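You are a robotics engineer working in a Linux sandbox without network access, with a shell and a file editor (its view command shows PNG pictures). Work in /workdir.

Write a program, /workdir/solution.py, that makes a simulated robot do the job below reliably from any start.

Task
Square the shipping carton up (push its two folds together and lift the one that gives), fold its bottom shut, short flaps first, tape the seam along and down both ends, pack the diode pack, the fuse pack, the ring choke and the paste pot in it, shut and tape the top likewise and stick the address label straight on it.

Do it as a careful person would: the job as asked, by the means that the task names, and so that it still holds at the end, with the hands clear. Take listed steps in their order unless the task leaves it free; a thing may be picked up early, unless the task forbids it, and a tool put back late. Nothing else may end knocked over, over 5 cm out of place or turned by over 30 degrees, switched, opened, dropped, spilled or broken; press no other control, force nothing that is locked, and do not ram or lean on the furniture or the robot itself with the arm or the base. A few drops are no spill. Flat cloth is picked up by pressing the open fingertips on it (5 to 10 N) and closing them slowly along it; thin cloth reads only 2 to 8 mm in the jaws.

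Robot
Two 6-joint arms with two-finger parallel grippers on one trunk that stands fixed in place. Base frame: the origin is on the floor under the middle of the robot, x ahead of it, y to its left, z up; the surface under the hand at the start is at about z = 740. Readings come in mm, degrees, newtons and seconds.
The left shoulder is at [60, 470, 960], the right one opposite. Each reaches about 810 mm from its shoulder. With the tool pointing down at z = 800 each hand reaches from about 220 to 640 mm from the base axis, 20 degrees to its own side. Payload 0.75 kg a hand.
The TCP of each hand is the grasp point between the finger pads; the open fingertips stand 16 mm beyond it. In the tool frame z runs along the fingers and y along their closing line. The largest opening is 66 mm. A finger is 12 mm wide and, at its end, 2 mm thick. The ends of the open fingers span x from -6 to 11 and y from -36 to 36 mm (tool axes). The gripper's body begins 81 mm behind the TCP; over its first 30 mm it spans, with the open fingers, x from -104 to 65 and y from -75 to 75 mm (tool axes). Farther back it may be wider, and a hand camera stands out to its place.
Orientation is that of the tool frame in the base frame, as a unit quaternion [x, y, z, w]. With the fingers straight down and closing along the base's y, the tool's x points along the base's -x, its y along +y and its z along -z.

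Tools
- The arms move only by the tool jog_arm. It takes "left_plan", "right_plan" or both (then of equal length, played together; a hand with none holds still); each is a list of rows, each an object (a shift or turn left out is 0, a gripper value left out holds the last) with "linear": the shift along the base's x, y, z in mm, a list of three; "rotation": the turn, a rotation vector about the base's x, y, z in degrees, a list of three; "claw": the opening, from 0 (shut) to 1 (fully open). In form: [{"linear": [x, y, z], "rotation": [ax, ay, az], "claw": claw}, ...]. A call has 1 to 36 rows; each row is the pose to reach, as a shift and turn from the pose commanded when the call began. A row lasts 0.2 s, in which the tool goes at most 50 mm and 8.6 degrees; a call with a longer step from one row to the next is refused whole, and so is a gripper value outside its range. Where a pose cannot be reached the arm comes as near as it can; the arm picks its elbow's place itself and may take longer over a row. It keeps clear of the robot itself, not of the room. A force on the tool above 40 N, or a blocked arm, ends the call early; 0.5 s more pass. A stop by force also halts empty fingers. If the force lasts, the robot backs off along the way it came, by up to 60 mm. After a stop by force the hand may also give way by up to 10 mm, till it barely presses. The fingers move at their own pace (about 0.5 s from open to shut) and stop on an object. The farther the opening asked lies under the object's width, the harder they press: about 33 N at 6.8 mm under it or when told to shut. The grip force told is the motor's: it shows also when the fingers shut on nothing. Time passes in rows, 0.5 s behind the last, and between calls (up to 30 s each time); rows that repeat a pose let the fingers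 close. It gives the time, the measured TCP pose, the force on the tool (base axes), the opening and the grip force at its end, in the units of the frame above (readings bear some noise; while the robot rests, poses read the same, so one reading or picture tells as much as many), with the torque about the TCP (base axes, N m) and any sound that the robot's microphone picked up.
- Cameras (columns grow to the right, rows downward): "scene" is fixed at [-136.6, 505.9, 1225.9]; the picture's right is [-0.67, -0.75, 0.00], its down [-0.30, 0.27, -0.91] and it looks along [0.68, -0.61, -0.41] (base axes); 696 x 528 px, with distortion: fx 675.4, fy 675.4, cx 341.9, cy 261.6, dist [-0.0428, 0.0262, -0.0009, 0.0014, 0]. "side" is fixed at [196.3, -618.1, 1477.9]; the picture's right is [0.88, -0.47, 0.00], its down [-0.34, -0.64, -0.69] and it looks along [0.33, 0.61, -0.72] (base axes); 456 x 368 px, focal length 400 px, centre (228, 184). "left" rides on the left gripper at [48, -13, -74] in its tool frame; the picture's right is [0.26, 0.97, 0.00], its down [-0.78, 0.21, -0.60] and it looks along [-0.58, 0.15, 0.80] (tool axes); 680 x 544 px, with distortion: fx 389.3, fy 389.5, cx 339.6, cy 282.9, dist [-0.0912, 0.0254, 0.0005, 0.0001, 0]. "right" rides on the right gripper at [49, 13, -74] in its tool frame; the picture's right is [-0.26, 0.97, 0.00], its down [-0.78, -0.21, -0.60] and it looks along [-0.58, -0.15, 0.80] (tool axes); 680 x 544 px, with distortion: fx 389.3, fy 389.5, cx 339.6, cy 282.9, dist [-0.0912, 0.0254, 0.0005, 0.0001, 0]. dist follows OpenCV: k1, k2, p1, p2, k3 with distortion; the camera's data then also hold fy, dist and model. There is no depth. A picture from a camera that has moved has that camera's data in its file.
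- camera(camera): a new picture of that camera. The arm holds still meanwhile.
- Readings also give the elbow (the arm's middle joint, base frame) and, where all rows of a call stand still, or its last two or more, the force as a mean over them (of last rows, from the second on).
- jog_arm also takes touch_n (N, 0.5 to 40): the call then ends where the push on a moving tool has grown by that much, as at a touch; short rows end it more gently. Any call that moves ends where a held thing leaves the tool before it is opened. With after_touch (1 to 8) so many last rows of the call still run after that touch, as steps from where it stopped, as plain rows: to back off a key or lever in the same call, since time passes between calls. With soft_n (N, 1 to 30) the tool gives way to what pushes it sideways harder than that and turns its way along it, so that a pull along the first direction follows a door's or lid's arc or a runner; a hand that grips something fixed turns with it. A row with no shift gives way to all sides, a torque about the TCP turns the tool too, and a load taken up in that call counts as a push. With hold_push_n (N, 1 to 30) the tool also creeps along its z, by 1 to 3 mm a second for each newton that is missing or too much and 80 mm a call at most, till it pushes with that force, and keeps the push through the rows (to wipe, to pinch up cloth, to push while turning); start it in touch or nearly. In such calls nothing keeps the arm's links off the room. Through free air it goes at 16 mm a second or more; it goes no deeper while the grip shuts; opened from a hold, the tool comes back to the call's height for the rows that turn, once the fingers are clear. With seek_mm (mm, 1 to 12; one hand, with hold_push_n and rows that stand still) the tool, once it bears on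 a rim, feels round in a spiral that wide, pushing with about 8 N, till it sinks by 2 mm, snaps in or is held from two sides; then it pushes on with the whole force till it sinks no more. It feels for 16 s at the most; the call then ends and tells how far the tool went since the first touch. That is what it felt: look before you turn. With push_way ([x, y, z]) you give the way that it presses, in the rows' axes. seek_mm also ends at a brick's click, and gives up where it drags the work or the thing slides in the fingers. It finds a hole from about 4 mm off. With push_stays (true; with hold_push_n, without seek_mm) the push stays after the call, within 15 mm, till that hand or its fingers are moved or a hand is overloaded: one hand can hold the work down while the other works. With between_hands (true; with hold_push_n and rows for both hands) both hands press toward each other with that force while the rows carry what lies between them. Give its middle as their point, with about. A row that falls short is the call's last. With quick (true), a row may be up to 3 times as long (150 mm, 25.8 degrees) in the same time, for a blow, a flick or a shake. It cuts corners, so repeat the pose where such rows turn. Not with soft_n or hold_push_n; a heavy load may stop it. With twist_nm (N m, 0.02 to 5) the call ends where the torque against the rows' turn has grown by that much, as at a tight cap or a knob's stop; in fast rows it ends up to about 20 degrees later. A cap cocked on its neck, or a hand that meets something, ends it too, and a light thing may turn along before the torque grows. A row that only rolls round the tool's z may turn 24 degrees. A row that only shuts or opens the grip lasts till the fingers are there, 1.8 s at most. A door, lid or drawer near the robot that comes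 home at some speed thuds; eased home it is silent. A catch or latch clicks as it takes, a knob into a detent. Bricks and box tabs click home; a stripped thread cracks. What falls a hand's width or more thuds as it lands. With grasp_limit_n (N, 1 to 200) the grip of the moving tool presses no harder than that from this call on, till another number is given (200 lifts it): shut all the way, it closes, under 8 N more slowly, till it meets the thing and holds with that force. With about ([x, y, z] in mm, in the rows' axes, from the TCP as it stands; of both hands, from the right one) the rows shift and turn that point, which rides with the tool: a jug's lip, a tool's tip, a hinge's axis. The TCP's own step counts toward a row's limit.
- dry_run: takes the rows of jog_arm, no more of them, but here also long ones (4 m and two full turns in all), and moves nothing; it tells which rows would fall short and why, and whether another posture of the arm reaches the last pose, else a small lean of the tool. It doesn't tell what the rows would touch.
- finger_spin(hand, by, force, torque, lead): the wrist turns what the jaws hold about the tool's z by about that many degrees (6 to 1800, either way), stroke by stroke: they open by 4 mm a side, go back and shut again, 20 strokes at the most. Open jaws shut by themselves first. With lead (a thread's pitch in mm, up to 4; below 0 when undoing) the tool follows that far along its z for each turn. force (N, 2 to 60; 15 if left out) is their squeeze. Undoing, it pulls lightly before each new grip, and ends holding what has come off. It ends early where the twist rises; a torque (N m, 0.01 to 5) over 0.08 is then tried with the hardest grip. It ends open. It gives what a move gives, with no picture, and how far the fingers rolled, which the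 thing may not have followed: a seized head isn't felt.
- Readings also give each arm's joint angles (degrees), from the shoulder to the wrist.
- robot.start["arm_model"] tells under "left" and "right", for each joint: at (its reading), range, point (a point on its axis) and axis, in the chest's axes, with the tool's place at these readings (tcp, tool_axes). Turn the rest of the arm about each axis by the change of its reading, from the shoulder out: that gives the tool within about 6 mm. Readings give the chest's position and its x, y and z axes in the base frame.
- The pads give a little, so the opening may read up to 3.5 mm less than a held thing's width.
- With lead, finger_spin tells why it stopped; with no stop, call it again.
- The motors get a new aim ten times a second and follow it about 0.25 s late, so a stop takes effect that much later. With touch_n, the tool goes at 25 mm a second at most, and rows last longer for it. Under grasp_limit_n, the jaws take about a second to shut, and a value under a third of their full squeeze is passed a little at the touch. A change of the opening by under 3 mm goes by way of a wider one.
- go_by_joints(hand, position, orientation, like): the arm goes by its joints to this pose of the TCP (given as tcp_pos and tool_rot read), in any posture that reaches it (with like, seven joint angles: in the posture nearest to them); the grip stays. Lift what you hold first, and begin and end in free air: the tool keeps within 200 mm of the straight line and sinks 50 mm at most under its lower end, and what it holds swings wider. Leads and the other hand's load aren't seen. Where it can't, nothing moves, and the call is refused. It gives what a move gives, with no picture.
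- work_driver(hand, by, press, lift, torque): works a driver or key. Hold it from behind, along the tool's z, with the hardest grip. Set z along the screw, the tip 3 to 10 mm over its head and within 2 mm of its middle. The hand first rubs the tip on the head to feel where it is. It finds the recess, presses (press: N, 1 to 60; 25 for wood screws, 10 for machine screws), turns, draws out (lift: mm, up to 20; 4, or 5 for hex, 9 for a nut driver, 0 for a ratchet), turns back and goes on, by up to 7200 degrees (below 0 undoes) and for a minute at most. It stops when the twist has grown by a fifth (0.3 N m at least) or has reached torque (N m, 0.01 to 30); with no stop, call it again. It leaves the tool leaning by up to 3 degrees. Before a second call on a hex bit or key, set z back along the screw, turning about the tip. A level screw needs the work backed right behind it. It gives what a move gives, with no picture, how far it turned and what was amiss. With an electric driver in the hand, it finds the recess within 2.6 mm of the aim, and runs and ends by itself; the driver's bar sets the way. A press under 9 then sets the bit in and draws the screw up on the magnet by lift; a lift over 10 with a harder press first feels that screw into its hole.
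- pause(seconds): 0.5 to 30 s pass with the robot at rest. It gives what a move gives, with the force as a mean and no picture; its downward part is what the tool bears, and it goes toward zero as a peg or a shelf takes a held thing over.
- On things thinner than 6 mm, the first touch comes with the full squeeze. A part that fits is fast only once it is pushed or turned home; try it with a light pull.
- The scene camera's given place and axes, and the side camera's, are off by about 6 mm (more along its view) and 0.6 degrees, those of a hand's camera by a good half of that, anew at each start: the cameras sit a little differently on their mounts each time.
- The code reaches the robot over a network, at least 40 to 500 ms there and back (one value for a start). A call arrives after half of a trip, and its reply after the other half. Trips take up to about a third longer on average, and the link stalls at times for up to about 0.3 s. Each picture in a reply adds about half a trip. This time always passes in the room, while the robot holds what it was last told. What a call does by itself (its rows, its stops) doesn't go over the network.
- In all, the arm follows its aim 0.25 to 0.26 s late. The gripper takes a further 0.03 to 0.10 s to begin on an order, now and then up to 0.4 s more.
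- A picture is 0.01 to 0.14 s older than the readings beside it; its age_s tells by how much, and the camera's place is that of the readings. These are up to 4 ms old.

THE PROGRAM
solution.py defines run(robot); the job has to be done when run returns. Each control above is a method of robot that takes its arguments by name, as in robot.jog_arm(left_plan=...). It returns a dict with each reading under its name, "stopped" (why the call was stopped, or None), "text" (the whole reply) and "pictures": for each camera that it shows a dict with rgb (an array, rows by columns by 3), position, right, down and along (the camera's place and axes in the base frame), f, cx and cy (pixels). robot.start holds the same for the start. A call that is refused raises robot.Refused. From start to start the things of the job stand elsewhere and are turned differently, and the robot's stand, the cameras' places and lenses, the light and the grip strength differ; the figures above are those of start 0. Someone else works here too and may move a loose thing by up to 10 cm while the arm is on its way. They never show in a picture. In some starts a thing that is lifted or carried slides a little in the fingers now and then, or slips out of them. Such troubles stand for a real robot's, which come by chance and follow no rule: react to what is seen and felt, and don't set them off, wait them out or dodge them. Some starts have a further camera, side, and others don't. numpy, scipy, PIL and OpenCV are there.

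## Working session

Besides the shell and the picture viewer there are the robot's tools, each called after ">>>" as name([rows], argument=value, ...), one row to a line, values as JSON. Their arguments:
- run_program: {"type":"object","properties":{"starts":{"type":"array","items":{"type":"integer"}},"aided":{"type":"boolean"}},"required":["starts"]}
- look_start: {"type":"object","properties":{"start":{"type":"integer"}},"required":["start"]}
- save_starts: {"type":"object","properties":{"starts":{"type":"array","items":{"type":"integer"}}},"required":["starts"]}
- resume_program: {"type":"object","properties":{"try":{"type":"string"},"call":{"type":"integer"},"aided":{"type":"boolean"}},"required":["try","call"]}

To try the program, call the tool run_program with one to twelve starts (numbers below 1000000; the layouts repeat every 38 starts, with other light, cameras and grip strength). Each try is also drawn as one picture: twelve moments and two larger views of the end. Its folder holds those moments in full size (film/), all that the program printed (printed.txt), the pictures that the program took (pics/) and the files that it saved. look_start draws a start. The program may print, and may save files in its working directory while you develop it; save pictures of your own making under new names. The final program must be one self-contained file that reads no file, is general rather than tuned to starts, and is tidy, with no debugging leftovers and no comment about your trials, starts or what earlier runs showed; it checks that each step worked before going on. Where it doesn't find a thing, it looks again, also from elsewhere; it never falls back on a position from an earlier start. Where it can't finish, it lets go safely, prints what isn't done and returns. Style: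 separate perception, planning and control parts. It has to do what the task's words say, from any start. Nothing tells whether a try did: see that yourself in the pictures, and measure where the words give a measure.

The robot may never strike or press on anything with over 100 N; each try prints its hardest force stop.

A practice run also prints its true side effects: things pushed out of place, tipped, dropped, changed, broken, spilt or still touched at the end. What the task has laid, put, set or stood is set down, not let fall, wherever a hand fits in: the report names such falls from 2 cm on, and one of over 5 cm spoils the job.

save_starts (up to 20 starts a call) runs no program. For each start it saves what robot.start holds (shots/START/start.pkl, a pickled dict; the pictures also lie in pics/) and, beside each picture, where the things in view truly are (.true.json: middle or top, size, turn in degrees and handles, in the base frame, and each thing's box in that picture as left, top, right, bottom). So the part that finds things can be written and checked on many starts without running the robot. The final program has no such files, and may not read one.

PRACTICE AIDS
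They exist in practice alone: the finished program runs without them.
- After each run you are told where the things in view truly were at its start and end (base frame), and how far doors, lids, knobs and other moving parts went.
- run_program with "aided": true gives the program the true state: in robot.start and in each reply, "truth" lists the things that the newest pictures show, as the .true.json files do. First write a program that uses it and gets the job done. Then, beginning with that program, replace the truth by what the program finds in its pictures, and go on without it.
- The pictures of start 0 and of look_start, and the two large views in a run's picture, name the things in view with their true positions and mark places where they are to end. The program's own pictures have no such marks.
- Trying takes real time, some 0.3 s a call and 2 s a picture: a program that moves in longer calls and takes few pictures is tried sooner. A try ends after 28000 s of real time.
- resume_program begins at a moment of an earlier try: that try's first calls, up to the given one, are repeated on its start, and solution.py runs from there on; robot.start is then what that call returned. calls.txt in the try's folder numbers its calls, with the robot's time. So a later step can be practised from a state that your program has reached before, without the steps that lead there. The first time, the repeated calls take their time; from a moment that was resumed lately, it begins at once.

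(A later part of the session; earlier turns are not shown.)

View /workdir/tmp/a.png

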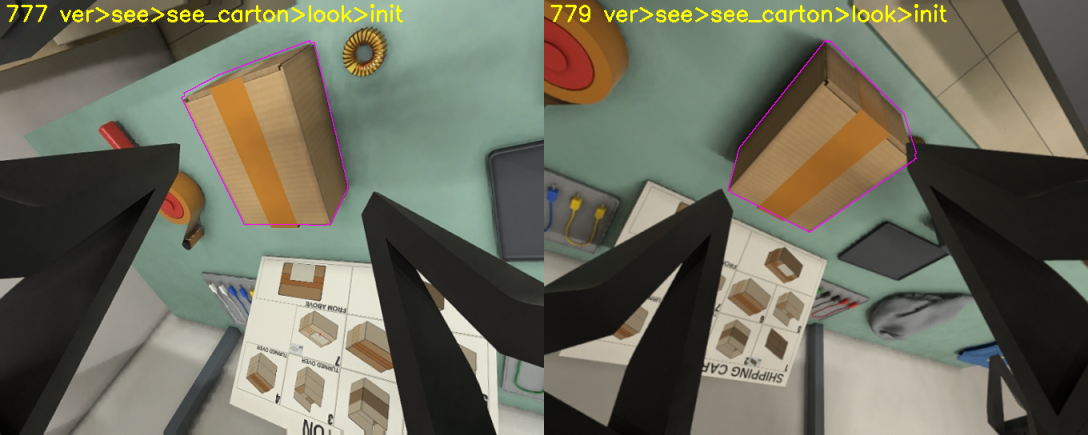

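```bash
cd /workdir && wc -l prog/*
```

```text
   211 prog/a_geometry.py
   256 prog/b_models.py
   417 prog/c_perception.py
   168 prog/d_planning.py
   656 prog/d_stages.py
   242 prog/e_control.py
   773 prog/f_job.py
  2723 total
```

```bash
cd /workdir && sed -n 1,420p prog/f_job.py
```

```text
from e_control import *


# ======================================================================================
# The job. Every step looks, plans, acts and checks, and can be begun again from any state.
# ======================================================================================

REST = (20, -20, 120, 0, 70, 20)
CALIBRATION_POSTURES = {
    'left': ((50, 34, 76, -86, 25, -122), (51, 32, 71, -15, 49, 25), (66, 44, 76, -100, 72, -11), (56, 43, 68, -72, 40, 74),
             (51, 16, 82, 14, 26, 121), (29, -32, 134, 48, 27, 21), (80, 1, 135, -90, 63, 12)),
    'right': ((64, 37, 84, -82, 68, -112), (47, 29, 73, -55, 62, -12), (58, 42, 69, -65, 51, 120), (35, 25, 72, 10, 63, 24),
              (-6, 2, 111, 73, 48, 64), (44, -35, 154, -77, 22, 5), (65, -29, 144, -107, 35, -111))}
VIEWPOINTS = ((0, 1), (35, 0.9), (-35, 1.25), (10, 1.6), (60, 1.1))    # swing round the thing, and share of the distance
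GOOD_FIT, TRIES = 0.5, 5
NO_PUSH = wrench()


class Moved(Trouble):
    """A thing is no longer where it was seen."""


class Eyes:
    """Takes the cameras to the things and keeps the scene up to date."""

    def __init__(self, rig, scene):
        self.rig, self.scene = rig, scene
        self.other_states = ()

    def look(self, hand, point, swing=0, elevation=52, distance=340, steady=False):
        """A list with one view of the point, or an empty one if the camera cannot get there."""
        rig = self.rig
        plan = plan_look(self.scene, hand, rig[hand].mount, rig[OTHER[hand]].balls(), point,
                         toward_shoulder(hand, point) + swing, elevation, distance, steady)
        if plan.score < 0 or rig[hand].held:
            return []
        rig.travel(hand, plan.tools[hand](), FULL_GAP, hold=2)
        return [rig.picture(hand)]

    def find(self, name, near, hands, reach=130, swing=180, rise=0, distance=340, wanted=2, views=()):
        """The frame of a rigid thing, and the views that showed it."""
        views = list(views)
        for (side, far), hand in zip(VIEWPOINTS, itertools.cycle(hands)):
            views += self.look(hand, apply(near, LOOKS[name].centre), side, 66, distance * far)
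            frame, quality = locate(views[-2:], name, near, reach, swing, rise)
            if quality > LOOKS[name].good_fit:
                if len(views) >= wanted:
                    return frame, views
                near = frame
        raise Trouble(f'the {name} was not found')

    def confirm(self, hand, name, frame):
        """Looks once more from where the hand stands, just before it takes the thing."""
        found, quality = locate([self.rig.picture(hand)], name, frame, 0)
        if quality < 0.6 * LOOKS[name].good_fit or np.linalg.norm(apply(found, LOOKS[name].centre) - apply(frame, LOOKS[name].centre)) > 9:
            raise Moved(f'the {name} is not where it was seen')

    def see_carton(self, hands=HANDS, flaps=()):
        """Finds the carton anew; returns the views."""
        scene = self.scene
        for swing, far in VIEWPOINTS[:4]:
            views = [view for hand in hands for view in self.look(hand, scene.carton.middle, swing, 52, 420 * far)]
            fits = [locate_carton(views, state, flaps) for state in (scene.carton, *self.other_states)]
            carton, quality = max(fits, key=lambda found: found[1])
            if quality > GOOD_FIT:
                scene.carton, self.other_states = carton, ()
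                return views
        raise Trouble('the carton was not found')

    def see_inside(self, name):
        """Whether a look from above shows the good in the carton."""
        carton = self.scene.carton
        views = self.look('right', carton.middle, 0, 90, 280, steady=True)
        plane = [(x, y, GOODS[name][2] - SHORT_HINGE) for x in range(-96, 97, 4) for y in range(-66, 67, 4)]
        return bool(views) and share_of(views, LOOKS[name].colour, apply(carton.frame, plane)) > 0.015

    def confirm_carton(self, *hands):
        if any(disagreement(self.rig.picture(hand), self.scene.carton, self.scene.edge) > 0.1 for hand in hands):
            raise Moved('the carton is not where it was seen')


class Job:
    def __init__(self, robot):
        self.scene = Scene()
        self.rig = Rig(robot, self.scene)
        self.eyes = Eyes(self.rig, self.scene)
        self.tries = 0
        self.wary = True
        self.gun_home = None
        self.taped = self.label_laid = False

    def stages(self):
        def closing(end):
            return [(f'folding the short {end} flaps', self.fold_short_flaps),
                    (f'folding the long {end} flaps', self.fold_long_flaps), (f'taping the {end}', self.tape)]

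        return [('calibrating the cameras', self.calibrate), ('finding the things', self.survey),
                ('opening the carton', self.open_carton), ('squaring the carton', self.overbend),
                ('standing the carton up', self.stand_up), *closing('bottom'), ('turning the carton over', self.turn_over),
                *((f'packing the {name}', functools.partial(self.pack, name)) for name in GOODS),
                *closing('top'), ('sticking the label on', self.stick_label)]

    def attempt(self, stage):
        """Does a step; after trouble the hands are drawn back, the carton is found anew and it is tried again."""
        self.tries, surprises = 0, 0
        for attempt in itertools.count():
            self.wary = surprises < 2
            try:
                if attempt:
                    self.recover()
                return stage()
            except Moved as trouble:
                print(trouble)
                surprises += 1
            except (Trouble, self.rig.robot.Refused) as trouble:
                print(trouble)
                self.tries += 1
                if self.tries >= TRIES:
                    raise Trouble(trouble) from trouble

    # ---- Common moves

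    def rest(self, *hands):
        for hand in hands:
            self.rig.travel(hand, REST)

    def approach(self, poses, gaps, back=STANDOFF, check=True):
        """Brings the hands along their fingers to poses by the carton, after a last look at it."""
        for hand, tool in poses.items():
            self.rig.travel(hand, backed(tool, back), gaps[hand], hold=1)
        if check and self.wary:
            self.eyes.confirm_carton(*poses)
        self.rig.move(step=15, hold=1, **poses)
        self.rig.settle(*poses)

    def leave(self, *hands, back=STANDOFF):
        self.rig.move(step=15, pushes=dict.fromkeys(hands, NO_PUSH), **{hand: backed(self.rig[hand].goal, back) for hand in hands})

    def lift_off(self, hand, shift):
        """Eases a downward push before the hand rises, so that it drags nothing along."""
        goal = self.rig[hand].goal
        self.rig.move(step=4, pushes={hand: NO_PUSH}, **{hand: shifted(goal, 12 * Z)})
        self.rig.move(step=12, **{hand: shifted(goal, shift)})

    def withdraw(self):
        """Frees the hands from whatever they touch. The gun is put back while the left hand still holds the carton."""
        rig = self.rig
        for hand in HANDS[::-1]:
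            arm = rig[hand]
            if arm.held and not holds(arm):
                self.scene.lose(arm.held[0], arm.tool @ inverse(arm.held[1]))
                arm.release()
            arm.ease()
            if not arm.held:
                rig.stay(3, gaps={hand: min(arm.gap + 14, FULL_GAP) if arm.gap > arm.opening + 1 else arm.opening})
            for _ in range(4):
                goal = plan_retreat(self.scene, hand, arm.goal, arm.opening, arm.load, rig[OTHER[hand]].balls())
                if goal is None:
                    break
                rig.move(step=12, **{hand: goal})
            if arm.held and arm.held[0] == 'gun':
                self.return_gun()

    def recover(self):
        self.withdraw()
        carton = self.scene.carton
        if carton is not None and self.scene.gun is not None:
            self.eyes.see_carton(flaps=(2, 3) if carton.standing else ())

    def give_up(self):
        """Sets down what the hands hold and takes them away."""
        self.withdraw()
        for hand in HANDS:
            if self.rig[hand].held:
                self.set_aside(hand)
        self.rest(*HANDS)

    # ---- Getting to know the room

    def calibrate(self):
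        rig, views = self.rig, {hand: [] for hand in HANDS}
        self.rest('right')
        for hand in HANDS:
            for posture in CALIBRATION_POSTURES[hand]:
                rig.travel(hand, posture + rig.rng.uniform(-1, 1, 6) * (3, 0, 0, 6, 6, 12) * (self.tries > 0), hold=3)
                views[hand].append(rig.picture(hand))
            self.rest(hand)
        found, spots, doubt = calibrate(views['left'] + views['right'])
        if doubt > 0.6:
            raise Trouble('the pictures do not agree')
        self.scene.card = find_card(spots, self.scene.table)
        for hand in HANDS:
            rig[hand].recalibrate(*found[hand], table_tint(views[hand]))

    def find_feeder(self, near, reach):
        scene = self.scene
        scene.label, views = self.eyes.find('label', near, ('left',), reach, 50, 3, 300)
        scene.feeder = scene.label @ pose(None, (26, 0, -FEEDER_SIZE[2]))
        return views

    def survey(self):
        scene, eyes = self.scene, self.eyes
        views = self.find_feeder(flat_pose(350, 130, scene.table + FEEDER_SIZE[2], 0), 200)
        scene.table = scene.feeder[2, 3]
        scene.tray, over_tray = eyes.find('tray', flat_pose(575, 190, scene.table, 0), ('left',), 170)
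        for name in GOODS:
            near = shifted(scene.tray, TRAY_FLOOR * Z)
            frame, quality = locate(over_tray, name, near, 95)
            scene.goods[name] = frame if quality > LOOKS[name].good_fit else eyes.find(name, near, ('left',), 110, distance=260)[0]
        middle, over_carton = eyes.find('flat carton', flat_pose(460, -160, scene.table, -90), HANDS, 180, distance=420)
        gun, over_gun = eyes.find('gun', flat_pose(625, -540, scene.table + GUN_HALF, 0), ('right',), 180, 40, distance=400)
        scene.edge = find_edge(views + over_carton + over_gun, scene.table)
        scene.carton, scene.gun = flat_carton(giving_way(over_carton, middle)), gun

    # ---- Moving the carton

    def bring(self, scores, seeds):
        """Moves the carton until it stands where scores(scene, carton) are good."""
        scene = self.scene
        for moving in (3, 6, 9, 12, 12, 12):
            start = scene.carton
            score, goal = best_place(start, seeds, lambda there: itertools.chain(scores(scene, there), reaching_scores(scene, start, there)), moving)
            if score < 0:
                raise Trouble('there is no room for the carton')
            if goal is start:
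                return start
            self.drag(goal) if start.skew < 45 else self.draw(goal) if start.pinchable else self.carry(goal)
            self.eyes.see_carton()
            seeds = [(*goal.middle[:2], yaw_of(goal.frame))]
        raise Trouble('the carton does not go where it is led')

    def drag(self, goal):
        """Slides the flat carton toward the goal: with both hands, or without a turn with the right one alone."""
        rig, scene = self.rig, self.scene
        _, way = best_slide(scene, scene.carton, goal)
        straight = slides(scene.carton, scene.carton.moved(goal.middle - scene.carton.middle, 0))[0]
        for way, hands in [(way[:count], HANDS) for count in (7, 5, 3)] + [(straight[:count], ('right',)) for count in (7, 5, 3)]:
            plan = plan_drag(scene, way, hands)
            if min(plan.score, passage(scene, way)) > 0:
                break
        else:
            raise Trouble('the flat carton is out of reach')
        self.approach({hand: shifted(tool, 12 * Z) for hand, tool in plan.poses(way[0]).items()}, dict.fromkeys(hands, 0))
        rig.move(step=5, hold=2, pushes=dict.fromkeys(hands, -11 * Z), **plan.poses(way[0]))
        for before, after in itertools.pairwise(way[::2]):
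            goals = plan.poses(after)
            rig.stay(2, pushes={hand: 5 * unit((goals[hand] - plan.tools[hand](before))[:3, 3] + 1e-6 * Z) - 11 * Z for hand in hands})
            rig.move(step=8, hold=1, **goals)
        scene.carton = way[-1]
        rig.move(step=6, pushes=dict.fromkeys(hands, NO_PUSH), **{hand: shifted(rig[hand].tool, 12 * Z) for hand in hands})
        self.leave(*hands)

    def draw(self, goal):
        """Leads the open carton by one of its flaps."""
        rig, scene = self.rig, self.scene
        start = scene.carton
        _, way = best_way(scene, start, goal)
        plan = plan_pinch(scene, way)
        if plan.score < 0:
            raise Trouble('no hand can lead the carton there')
        (hand, tool), = plan.tools.items()
        self.rest(OTHER[hand])
        self.approach(plan.poses(start), {hand: 30})
        rig.stay(4, gaps={hand: 0})
        if rig[hand].gap < 0.8:
            rig.stay(2, gaps={hand: 30})
            raise Trouble('the fingers missed the flap')
        self.eyes.other_states = (start, goal)
        rig.move(step=14, turning=4, **{hand: [shifted(tool(carton), 2 * Z) for carton in way]})
        rig.move(hold=2, **{hand: tool(goal)})
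        scene.carton = goal
        rig.stay(3, gaps={hand: 26})
        self.leave(hand)

    def carry(self, goal):
        """Takes the carton between both hands to the goal."""
        rig, scene = self.rig, self.scene
        start = scene.carton
        plan, way = plan_carry(scene, start, goal), carry_way(scene, start, goal)
        if plan.score < 0:
            raise Trouble('the hands cannot carry the carton there')
        grip, *_ = squeeze_frame(start, goal)

        def squeeze(carton):
            across = (carton.frame @ grip)[:3, 0]
            return {hand: -SIDE[hand] * 7 * across for hand in HANDS}

        self.approach(plan.poses(start, 20), dict.fromkeys(HANDS, 0), 30)
        rig.move(step=8, **plan.poses(start, 0))
        rig.stay(4, pushes=squeeze(start))
        self.eyes.other_states = (start, goal)
        for part in (way[1:6], way[6:10], way[10:-1]):
            rig.move(step=12, pushes=squeeze(part[-1]), **plan.ways([(carton, 0) for carton in part]))
            scene.carton = min((start, goal), key=lambda state: apart(state.frame, part[-1].frame)[1])
        rig.move(step=4, hold=2, **plan.poses(goal.at(shifted(goal.frame, -2 * Z)), 0))
        scene.carton = goal
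        rig.move(step=6, pushes=dict.fromkeys(HANDS, NO_PUSH), **plan.poses(goal, 20))
        self.leave(*HANDS, back=30)

    # ---- Squaring up

    def open_carton(self):
        rig, scene = self.rig, self.scene
        if scene.carton.skew > 12:
            return
        scene.carton = replace(scene.carton, skew=FLAT)
        carton = self.bring(squaring_scores, grid((400, 450, 500), (-90, -150, -210, -270), (-90, -70, -110)))
        plan, along = plan_opening(scene, carton), carton.footing()[:3, 0]
        self.approach({hand: shifted(tool, Z * (scene.table + 6 - lowest(tool))) for hand, tool in plan.poses(FLAT, 12).items()},
                      dict.fromkeys(HANDS, 0), 30)
        rig.feel_down(*HANDS)
        level = {hand: lowest(rig[hand].tool) - scene.table for hand in HANDS}
        level['right'] += (0, 1.2, -1, 2, 0)[self.tries]

        def poses(skew, out):
            return {hand: shifted(tool, Z * (level[hand] - (hand == 'left'))) for hand, tool in plan.poses(skew, out).items()}

        def pushes(force):
            return {'left': 0.75 * force * along, 'right': -force * along}

        def span():
            return np.linalg.norm(apply(rig['left'].tool, FINGERTIP) - apply(rig['right'].tool, FINGERTIP))

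        force = (17, 17, 19, 19, 15)[self.tries]
        rig.move(step=4, hold=1, **poses(FLAT, 9))
        rig.settle('right', within=0.8)
        rig.move(step=4, hold=1, **poses(FLAT, 0))
        rig.stay(8, pushes=pushes(force))
        flat_span = span()
        for skew in (10, 25):
            rig.move(step=5, hold=1, **poses(skew, 0))
        if span() > flat_span - 3.5:
            rig.move(step=8, **poses(FLAT, 0))
            rig.move(step=4, pushes=pushes(0), **poses(FLAT, 12))
            raise Trouble('the fold did not give')
        for skew, share in ((35, 0.85), (45, 0.68), (55, 0.45), (60, 0.35)):
            rig.move(step=8, pushes=pushes(share * force), **poses(skew, 0))
        rig.move(step=12, pushes=pushes(0), **{hand: [poses(45, 2)[hand], poses(20, 20)[hand]] for hand in HANDS})
        scene.table += (level['left'] + level['right']) / 2
        scene.carton = replace(carton, skew=21).on(scene.table)
        self.leave(*HANDS, back=30)
        self.eyes.see_carton()
        if scene.carton.skew <= 12:
            raise Trouble('the carton fell flat again')

    def overbend(self):
        """Bends the walls past the square, so that they spring back to it."""
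        rig, scene = self.rig, self.scene
        self.open_carton()
        carton = scene.carton
        if carton.skew < 85:
            plan = plan_overbend(scene, carton)
            if plan.score < -14:
                raise Trouble('the hands cannot reach the opened carton')
            footing, wall = carton.footing(), plan.tools['right']
            first = max(10, carton.skew - 12)
            pin = plan.tools['left'](first, 165, BOARD)
            self.approach({'left': shifted(pin, 5 * Z), 'right': wall(first, 165, BOARD)}, dict.fromkeys(HANDS, 0), 35)
            rig.move(step=6, hold=1, pushes={'left': -14 * Z}, left=pin, right=wall(first, 150, BOARD))
            arc = [(angle, 133, max(BOARD, 20 - (angle - first - 10) / 3)) for angle in np.arange(first + 15, 136, 5)]
            rig.move(step=12, right=[wall(*station) for station in arc])
            rig.move(step=6, pushes={'right': -3 * footing[:3, :3] @ unit(X + Z)}, right=wall(141, 133, BOARD))
            rig.wait(16)
            rig.move(step=12, pushes={'right': NO_PUSH}, right=[wall(angle, 133, BOARD) for angle in range(130, 70, -10)] + [wall(60, 150, 30)])
            scene.carton = replace(carton, skew=90)
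            self.leave(*HANDS)
            self.eyes.see_carton()
        if scene.carton.skew < 85:
            raise Trouble('the carton is not square yet')

    def stand_up(self):
        scene = self.scene
        if scene.carton.lying:
            self.overbend()
            start = scene.carton
            _, goal = best_place(stood_up(scene, start, 430), grid((380, 430, 480), (-60, -120, -180), (-90, -70)),
                                 lambda there: itertools.chain(short_flap_scores(scene, there), reaching_scores(scene, start, there)), 0)
            self.draw(goal)
            self.eyes.see_carton()
        if not scene.carton.standing:
            raise Trouble('the carton does not stand on its flaps')

    def turn_over(self):
        """Two quarter turns, end over end."""
        scene = self.scene
        for _ in range(3):
            if scene.carton.frame[2, 2] < -0.5:
                scene.carton = Carton(scene.carton.frame @ pose(rot_y(180)), up=UPRIGHT, down=SHUT)
                self.taped = False
            if scene.carton.up == UPRIGHT:
                return
            self.carry(plan_tumble(scene, scene.carton))
            self.eyes.see_carton()
        raise Trouble('the carton did not turn over')

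    # ---- Folding

    def fold_short_flaps(self):
        rig, scene = self.rig, self.scene
        carton = self.bring(short_flap_scores, grid((380, 430, 480), (-60, -120, -180), (-90, -70, -110)))
        plan = plan_short_flaps(scene, carton)
        self.approach(plan.poses(0, 20), dict.fromkeys(HANDS, 0))
        rig.move(step=6, **plan.poses(0, 0))
        for first, last, force in ((0, 30, 2), (30, 60, 3), (60, 90, 4), (90, 120, 4), (120, 142.5, 4)):
            rig.move(pushes={hand: -force * carton.flap(SHORT_FLAP[hand], last)[:3, 0] for hand in HANDS},
                     **plan.ways([(angle, 0) for angle in np.arange(first + 7.5, last + 1, 7.5)]))
        rig.wait(12)
        rig.move(pushes=dict.fromkeys(HANDS, NO_PUSH), **plan.ways([(angle, 0) for angle in np.arange(135, 59, -7.5)]))
        scene.carton = replace(carton.skewed(90), up=(73, 73, 0, 0))
        self.leave(*HANDS, back=60)
        self.eyes.see_carton(flaps=(0, 1))
        if min(scene.carton.up[:2]) < 50:
            raise Trouble('a short flap sprang back')
        scene.carton = replace(scene.carton, up=(73, 73, 0, 0))

    def fold_long_flap(self, hand, tool, forces, bracing):
        """Folds the hand's long flap flat, while the other hand bears down with the force bracing."""
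        rig, carton, first = self.rig, self.scene.carton, 0
        rig.move(step=6, **{hand: tool(0)})
        for last, force in forces:
```

```bash
cd /workdir && sed -n 420,780p prog/f_job.py
```

```text
        for last, force in forces:
            normal = carton.flap(LONG_FLAP[hand], last)[:3, 0]
            rig.move(pushes={hand: -force * normal, OTHER[hand]: force * normal * (1, 1, 0) - bracing * Z},
                     **{hand: [tool(angle) for angle in np.arange(first + 7.5, last + 1, 7.5)], OTHER[hand]: rig[OTHER[hand]].goal})
            first = last
        rig.stay(3, pushes={hand: -14 * Z})
        if lowest(rig[hand].tool) > carton.top + 12:
            raise Trouble('a long flap does not go down')

    def fold_long_flaps(self):
        rig, scene = self.rig, self.scene
        if min(scene.carton.up[2:]) < 32:
            carton = self.bring(long_flap_scores, grid((370, 420, 470), (-70, -120, -170), (0, -20, 20)))
            first = plan_first_long_flap(scene, carton)
            spread, fold = first.tools['right'], first.tools['left']
            rig.travel('right', spread(0, 0, 130), 46)
            self.approach({'left': fold(0, 20, 0)}, {'left': 0})
            rig.move(step=12, hold=1, right=spread(0, 0, 47))
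            rig.settle('right')
            rig.stay(3, gaps={'right': 53})
            rig.move(step=3, pushes={'right': -7 * Z}, right=spread(0, 0, 37))
            rig.move(step=3, gaps={'right': 48}, pushes={'right': -4 * Z}, right=spread(0, 0, 22))
            self.fold_long_flap('left', lambda angle: fold(angle, 0, 0), ((30, 3), (60, 4), (97.5, 8)), 3)
            scene.carton = replace(carton, up=(90, 90, 90, 0))
            rig.stay(3, gaps={'right': 30}, pushes={'right': NO_PUSH})
            rig.move(right=spread(0, 0, 140))
            second = plan_second_long_flap(scene, carton, rig['left'].goal).tools['right']
            self.approach({'right': second(0, 20)}, {'right': 0}, check=False)
            self.fold_long_flap('right', lambda angle: second(angle, 0), ((15, 2), (30, 3), (60, 4), (97.5, 8)), 14)
            rig.wait(12)
            back = np.arange(90, 40, -7.5)
            rig.move(pushes=dict.fromkeys(HANDS, NO_PUSH), left=[fold(angle, 0, 0) for angle in back], right=[second(angle, 0) for angle in back])
            scene.carton = replace(carton, up=(88, 88, 52, 52))
            self.leave(*HANDS, back=60)
            self.eyes.see_carton(flaps=(2, 3))
        if min(scene.carton.up[2:]) < 32:
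            raise Trouble('a long flap sprang back')

    # ---- Taping

    def fetch_gun(self):
        rig, scene = self.rig, self.scene
        scene.gun, _ = self.eyes.find('gun', scene.gun, ('right',), swing=180 if self.gun_home is not None else 40, distance=330, wanted=1)
        plan = plan_raising(scene, scene.gun)
        if plan.score < 0:
            raise Trouble('the gun cannot be raised where it lies')
        raised = plan.tools['right']
        rig.travel('right', backed(raised(0), 80), 44, hold=2)
        if self.wary:
            self.eyes.confirm('right', 'gun', scene.gun)
        rig.move(step=15, hold=1, right=backed(raised(0), 12))
        rig.settle('right')
        rig.move(step=4, hold=1, right=raised(0))
        self.gun_home = scene.gun if self.gun_home is None else self.gun_home
        self.close('right', 'gun', GUN_GRIP)
        for shares, force in ((np.arange(1, 7) / 16, 2), (np.arange(7, 17) / 16, 3)):
            rig.move(pushes={'right': force * Z}, right=[raised(share) for share in shares])
        hanging = shifted(raised(1), 45 * Z)
        rig.move(step=12, pushes={'right': gun_wrench(hanging, 0 * Z)}, right=hanging)
        self.check_hold(rig['right'])

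    def return_gun(self):
        rig, scene, arm = self.rig, self.scene, self.rig['right']
        raised = plan_raising(scene, self.gun_home).tools['right']
        over = shifted(raised(1), 45 * Z)
        if arm.goal[2, 3] > over[2, 3] - 20:
            rig.move(right=gun_way(scene, arm.goal, over, arm.load))
        upright = min(1, np.degrees(np.arcsin(-(arm.goal @ inverse(GUN_GRIP))[2, 0].clip(-1, 0))) / 88)
        for shares, force in ((np.linspace(upright, upright * 0.4, 10), 4), (np.linspace(upright * 0.4, 0, 7), 1)):
            rig.move(step=15, pushes={'right': force * Z}, right=[raised(share) for share in shares])
        rig.stay(4, gaps={'right': 44}, pushes={'right': NO_PUSH})
        arm.release()
        scene.gun = self.gun_home
        self.leave('right', back=80)
        scene.gun, _ = self.eyes.find('gun', scene.gun, ('right',), distance=330, wanted=1)
        distance, angle = apart(scene.gun, self.gun_home)
        if distance > 35 or angle > 20:
            raise Trouble('the gun is not back in its place')
        self.gun_home = None

    def press_top(self, spot, gap, force):
        """The left hand comes down on the long flaps and keeps them shut."""
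        self.rig.travel('left', shifted(spot, 30 * Z), gap, hold=1)
        self.rig.move(step=6, hold=3, pushes={'left': -force * Z}, left=spot)
        self.check_shut('left')

    def check_shut(self, hand):
        if lowest(self.rig[hand].tool) > self.scene.carton.top + 9:
            raise Trouble('the long flaps do not lie flat')

    def shut_seam(self):
        """The right hand shuts the long flaps, and the left one takes them over."""
        rig, scene, carton = self.rig, self.scene, self.scene.carton
        spot = plan_pressing(scene, carton, plan_taping(scene, carton), False).tools['left']()
        right = plan_shutting(scene, carton, spot).tools['right']
        self.rest('left')
        rig.travel('right', right(70), FULL_GAP, hold=1)
        if self.wary:
            self.eyes.confirm_carton('right')
        rig.settle('right')
        rig.move(step=6, hold=3, pushes={'right': -20 * Z}, right=right(0))
        self.check_shut('right')
        scene.carton = replace(carton, up=SHUT)
        self.press_top(spot, FULL_GAP, 22)
        rig.move(step=10, pushes={'right': NO_PUSH}, right=[right(0), right(70)])

    def roll_tape(self):
        rig, scene, arm = self.rig, self.scene, self.rig['right']
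        carton = scene.carton
        taping, ahead = plan_taping(scene, carton), seam_frame(carton)[:3, 0]
        gun = taping.tools['right']

        def roll(force, *stations, step=5, hold=0):
            rig.move(step, 3, hold, pushes={'right': gun_wrench(gun(*stations[-1]), force)}, right=[gun(*station) for station in stations])
            self.check_hold(arm)

        def press(way, force, *station):
            """Returns the push that makes the roller bear on an end wall with that force; much more would twist the gun."""
            push = 4.0
            for _ in range(6):
                roll(push * way, station, step=3, hold=2)
                lack = force - roller_force(arm.tool, arm.moment, way)
                if lack < 0.3:
                    break
                push += min(lack, 2.5)
            return push * way

        def lay(force, station):
            """Rolls on to the station; tells whether tape was heard to be laid."""
            heard = len(rig.heard)
            roll(force, station, step=4)
            if 'snap' in rig.heard:
                raise Trouble('the tape tore')
            return 'rip' in rig.heard[heard:]

        def lay_top(*spots):
            """The roller is aimed at the height where it rests, and lower if the tape does not stick."""
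            for along, share in spots:
                height = (inverse(seam_frame(carton)) @ arm.tool @ inverse(GUN_GRIP))[2, 3]
                if not any(lay(-force * Z, (along, height, share)) for force in (13, 18, 23)):
                    raise Trouble('the tape does not stick to the flaps')

        rig.move(right=gun_way(scene, arm.goal, gun(-140, -40, 0, 110), arm.load))
        rig.heard = ''
        for force in (5.1, 5.8, 6.5):
            roll(0 * Z, (-135, -40, 0), step=20, hold=1)
            rig.settle('right')
            if lay(press(ahead, force, -116, -40, 0), (-116, -8, 0)):
                break
        else:
            raise Trouble('the tape does not take on the far end')
        roll(0 * Z, (-119, -4, 0), (-114, 22, 0), (-92, 20, 0), step=4)
        roll(-13 * Z, (-92, 8, 0), step=3, hold=2)
        lay_top((-50, 0), (-5, 0))
        self.lift_off('left', 50 * Z + 10 * ahead)
        self.press_top(plan_pressing(scene, carton, taping, True).tools['left'](), 0, 20)
        lay_top((45, 0.05), (94, 0.1))
        roll(0 * Z, (100, 20, 0.1), step=3)
        roll(0 * Z, (118, 22, 1), (131, 9, 1), (131, -12, 1), step=6)
        if not lay(press(-ahead, force, 116, -12, 1), (116, -48, 1)) and not lay(press(-ahead, force + 1, 116, -48, 1), (116, -52, 1)):
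            raise Trouble('the tape does not take on the near end')
        roll(-2 * ahead, (116, -48, 0.3))
        roll(0 * Z, (150, -30, 0.3), (170, 60, 0.1), step=15)

    def tape(self):
        rig, scene = self.rig, self.scene
        if not self.taped:
            self.fold_long_flaps()
            self.bring(taping_scores, grid((370, 420), (-70, -120, -170), (0,)))
            self.shut_seam()
            self.eyes.see_carton(('right',))
            self.fetch_gun()
            self.roll_tape()
            self.taped = True
            self.lift_off('left', 50 * Z)
        elif self.gun_home is not None:
            self.fetch_gun()
        if rig['right'].held:
            self.return_gun()
        views = self.eyes.see_carton(flaps=(2, 3))
        if min(scene.carton.up[2:]) < 75 or share_of(views, tape_colour, apply(seam_frame(scene.carton), np.outer(np.linspace(-90, 90, 40), X))) < 0.85:
            self.taped = False
            raise Trouble('the seam is not taped shut')
        scene.carton = replace(scene.carton, up=SHUT)

    # ---- Packing

    def close(self, hand, name, grip):
        """Shuts the jaws on a thing, which from then on rides with the hand."""
        arm = self.rig[hand]
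        self.rig.stay(5, gaps={hand: 0})
        arm.hold(name, grip)
        if not holds(arm):
            arm.release()
            self.rig.stay(3, gaps={hand: FULL_GAP})
            raise Trouble(f'the fingers missed the {name}')
        self.scene.take(name)

    @staticmethod
    def check_hold(arm):
        if not holds(arm):
            raise Trouble(f'the {arm.held[0]} slipped from the fingers')

    def find_good(self, hand, name):
        """Looks for the good where it was, on the tray or on the bench."""
        scene = self.scene
        frame = scene.goods[name]
        for reach in (125, 30):
            frame[2, 3] = scene.floor_at(frame[:3, 3])
            frame, _ = self.eyes.find(name, frame, (hand,), reach, distance=240, wanted=1)
            if scene.floor_at(frame[:3, 3]) == frame[2, 3]:
                break
        scene.goods[name] = frame

    def take(self, hand, name, grips):
        rig, scene = self.rig, self.scene
        plan, grip = plan_taking(scene, hand, name, scene.goods[name], grips)
        if plan.score < 0:
            raise Trouble(f'the {name} is out of reach')
        tool = plan.tools[hand]
        rig.travel(hand, backed(tool(0), 55), taking_gap(name), hold=2)
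        if self.wary:
            self.eyes.confirm(hand, name, scene.goods[name])
        rig.settle(hand)
        rig.move(step=10, hold=1, **{hand: tool(0)})
        rig.settle(hand)
        self.close(hand, name, grip)
        rig.move(step=12, **{hand: tool(50)})
        self.check_hold(rig[hand])

    def set_aside(self, hand):
        """Sets the held thing down where both hands can reach it."""
        rig, scene, arm = self.rig, self.scene, self.rig[hand]
        name, grip = arm.held
        plan = plan_handover(scene, name, [(0, grip)], hand)
        if plan.score < 0:
            raise Trouble(f'there is no room to set the {name} down')
        tool = plan.tools[hand]
        rig.travel(hand, tool(50))
        rig.move(step=8, hold=2, **{hand: tool(-2)})
        self.check_hold(arm)
        rig.stay(4, gaps={hand: taking_gap(name)})
        arm.release()
        scene.lose(name, tool(0) @ inverse(grip))
        self.leave(hand, back=55)

    def fetch_good(self, name):
        """Gets the good into the right hand, by way of the left one if it lies too far off."""
        rig, scene, grips = self.rig, self.scene, [(0, packing_grip(name))]
        if not rig['left'].held:
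            self.bring(functools.partial(packing_scores, names=list(scene.goods)), grid((400, 460, 520), (-220, -280, -340), (0, -45, -90)))
            if plan_taking(scene, 'right', name, scene.goods[name], grips)[0].score < 0:
                self.rest('right')
                self.find_good('left', name)
                self.take('left', name, handover_grips(scene, name))
        if rig['left'].held:
            self.set_aside('left')
        self.rest('left')
        self.find_good('right', name)
        self.take('right', name, grips)

    def put_in(self, name):
        rig, arm = self.rig, self.rig['right']
        plan = plan_placing(self.scene, self.scene.carton, name)
        if plan.score < 0:
            self.set_aside('right')
            raise Trouble('the hand cannot reach into the carton')
        tool = plan.tools['right']
        rig.travel('right', tool(170), hold=2)
        if self.wary:
            self.eyes.confirm_carton('right')
        rig.settle('right')
        rig.move(step=12, hold=1, right=tool(36))
        rig.move(step=6, turning=3, hold=2, right=[tool(16), tool(0)])
        self.check_hold(arm)
        rig.stay(4, gaps={'right': GOODS[name][1] + 7})
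        arm.release()
        rig.move(step=12, turning=4, right=[tool(16), tool(36), tool(170)])

    def pack(self, name):
        rig, scene = self.rig, self.scene
        if name in scene.goods and scene.carton.covers(scene.goods[name][:3, 3]):
            scene.take(name)
        if name in scene.goods or rig['left'].held:
            self.fetch_good(name)
        if rig['right'].held:
            self.put_in(name)
        self.eyes.see_carton(('right',))
        if not self.eyes.see_inside(name):
            raise Trouble(f'the {name} is not in the carton')

    # ---- Labelling

    def peel_label(self):
        rig, scene = self.rig, self.scene
        self.find_feeder(scene.label, 120)
        plan = plan_peeling(scene)
        if plan.score < 0:
            raise Trouble('the label is out of reach')
        tool = plan.tools['left']()
        rig.travel('left', backed(tool, 45), 26, hold=2)
        if self.wary:
            self.eyes.confirm('left', 'label', scene.label)
        rig.move(step=6, hold=1, left=tool)
        rig.settle('left')
        self.close('left', 'label', inverse(scene.label) @ tool)
        rig.move(step=10, left=[shifted(tool, 20 * Z - 5 * scene.feeder[:3, 0]), shifted(tool, 80 * Z), shifted(tool, 170 * Z)])

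    def stick_label(self):
        rig, scene = self.rig, self.scene
        if not self.label_laid:
            if not rig['left'].held:
                self.bring(labelling_scores, grid((380, 430, 480), (-70, -130, -190), (0, -25, -50)))
                self.rest('right')
                self.peel_label()
            plan = plan_laying(scene, scene.carton)
            lay, dab = (lambda *station: plan.tools['left'](station, None)), (lambda *spot: plan.tools['right'](None, spot))
            rig.travel('right', dab(70, -70, 60), 0, hold=1)
            rig.move(left=[shifted(lay(-40, 110, 40), 50 * Z), lay(-20, 110, 40)])
            if self.wary:
                self.eyes.confirm_carton('right')
            rig.settle('left')
            rig.move(step=5, hold=2, left=[lay(*station) for station in ((-12, 76, 40), (-22, 58, 38), (-34, 35, 36), (-41, 15, 35), (-42, 7, 35))])
            rig.move(step=10, right=[dab(40, 0, 30), dab(40, 0, 1)])
            rig.stay(4, pushes={'right': -8 * Z})
            rig.stay(4, gaps={'left': 10})
            rig['left'].release()
            self.label_laid = True
            rig.move(step=4, left=lay(-75, 14, 35))
            rig.move(left=lay(-110, 70, 35))
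            for last, spot in itertools.pairwise(((40, 0), (0, 0), (-44, 0), (-44, 25), (-44, -25), (0, -25), (44, -25), (44, 25), (0, 25))):
                rig.move(step=12, pushes={'right': NO_PUSH}, right=dab(*last, 14))
                rig.move(step=12, right=[dab(*spot, 14), dab(*spot, 2)])
                rig.move(hold=2, pushes={'right': -6 * Z}, right=dab(*spot, 0))
            rig.move(step=12, pushes={'right': NO_PUSH}, right=dab(*spot, 60))
        views = self.eyes.see_carton()
        found, quality = locate(views, 'label', label_place(scene.carton), 60, 40)
        if quality < GOOD_FIT or abs(wrap(yaw_of(found) - yaw_of(scene.carton.frame), 180)) > 10:
            raise Trouble('the label does not sit straight on the carton')
        self.rest(*HANDS)


def run(robot):
    job = Job(robot)
    stages = job.stages()
    for index, (name, stage) in enumerate(stages):
        try:
            job.attempt(stage)
        except Trouble:
            print('Not done:', ', '.join(name for name, _ in stages[index:]))
            with contextlib.suppress(Trouble, robot.Refused):
                job.give_up()
            return
    print('The carton is packed, taped and labelled.')
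```

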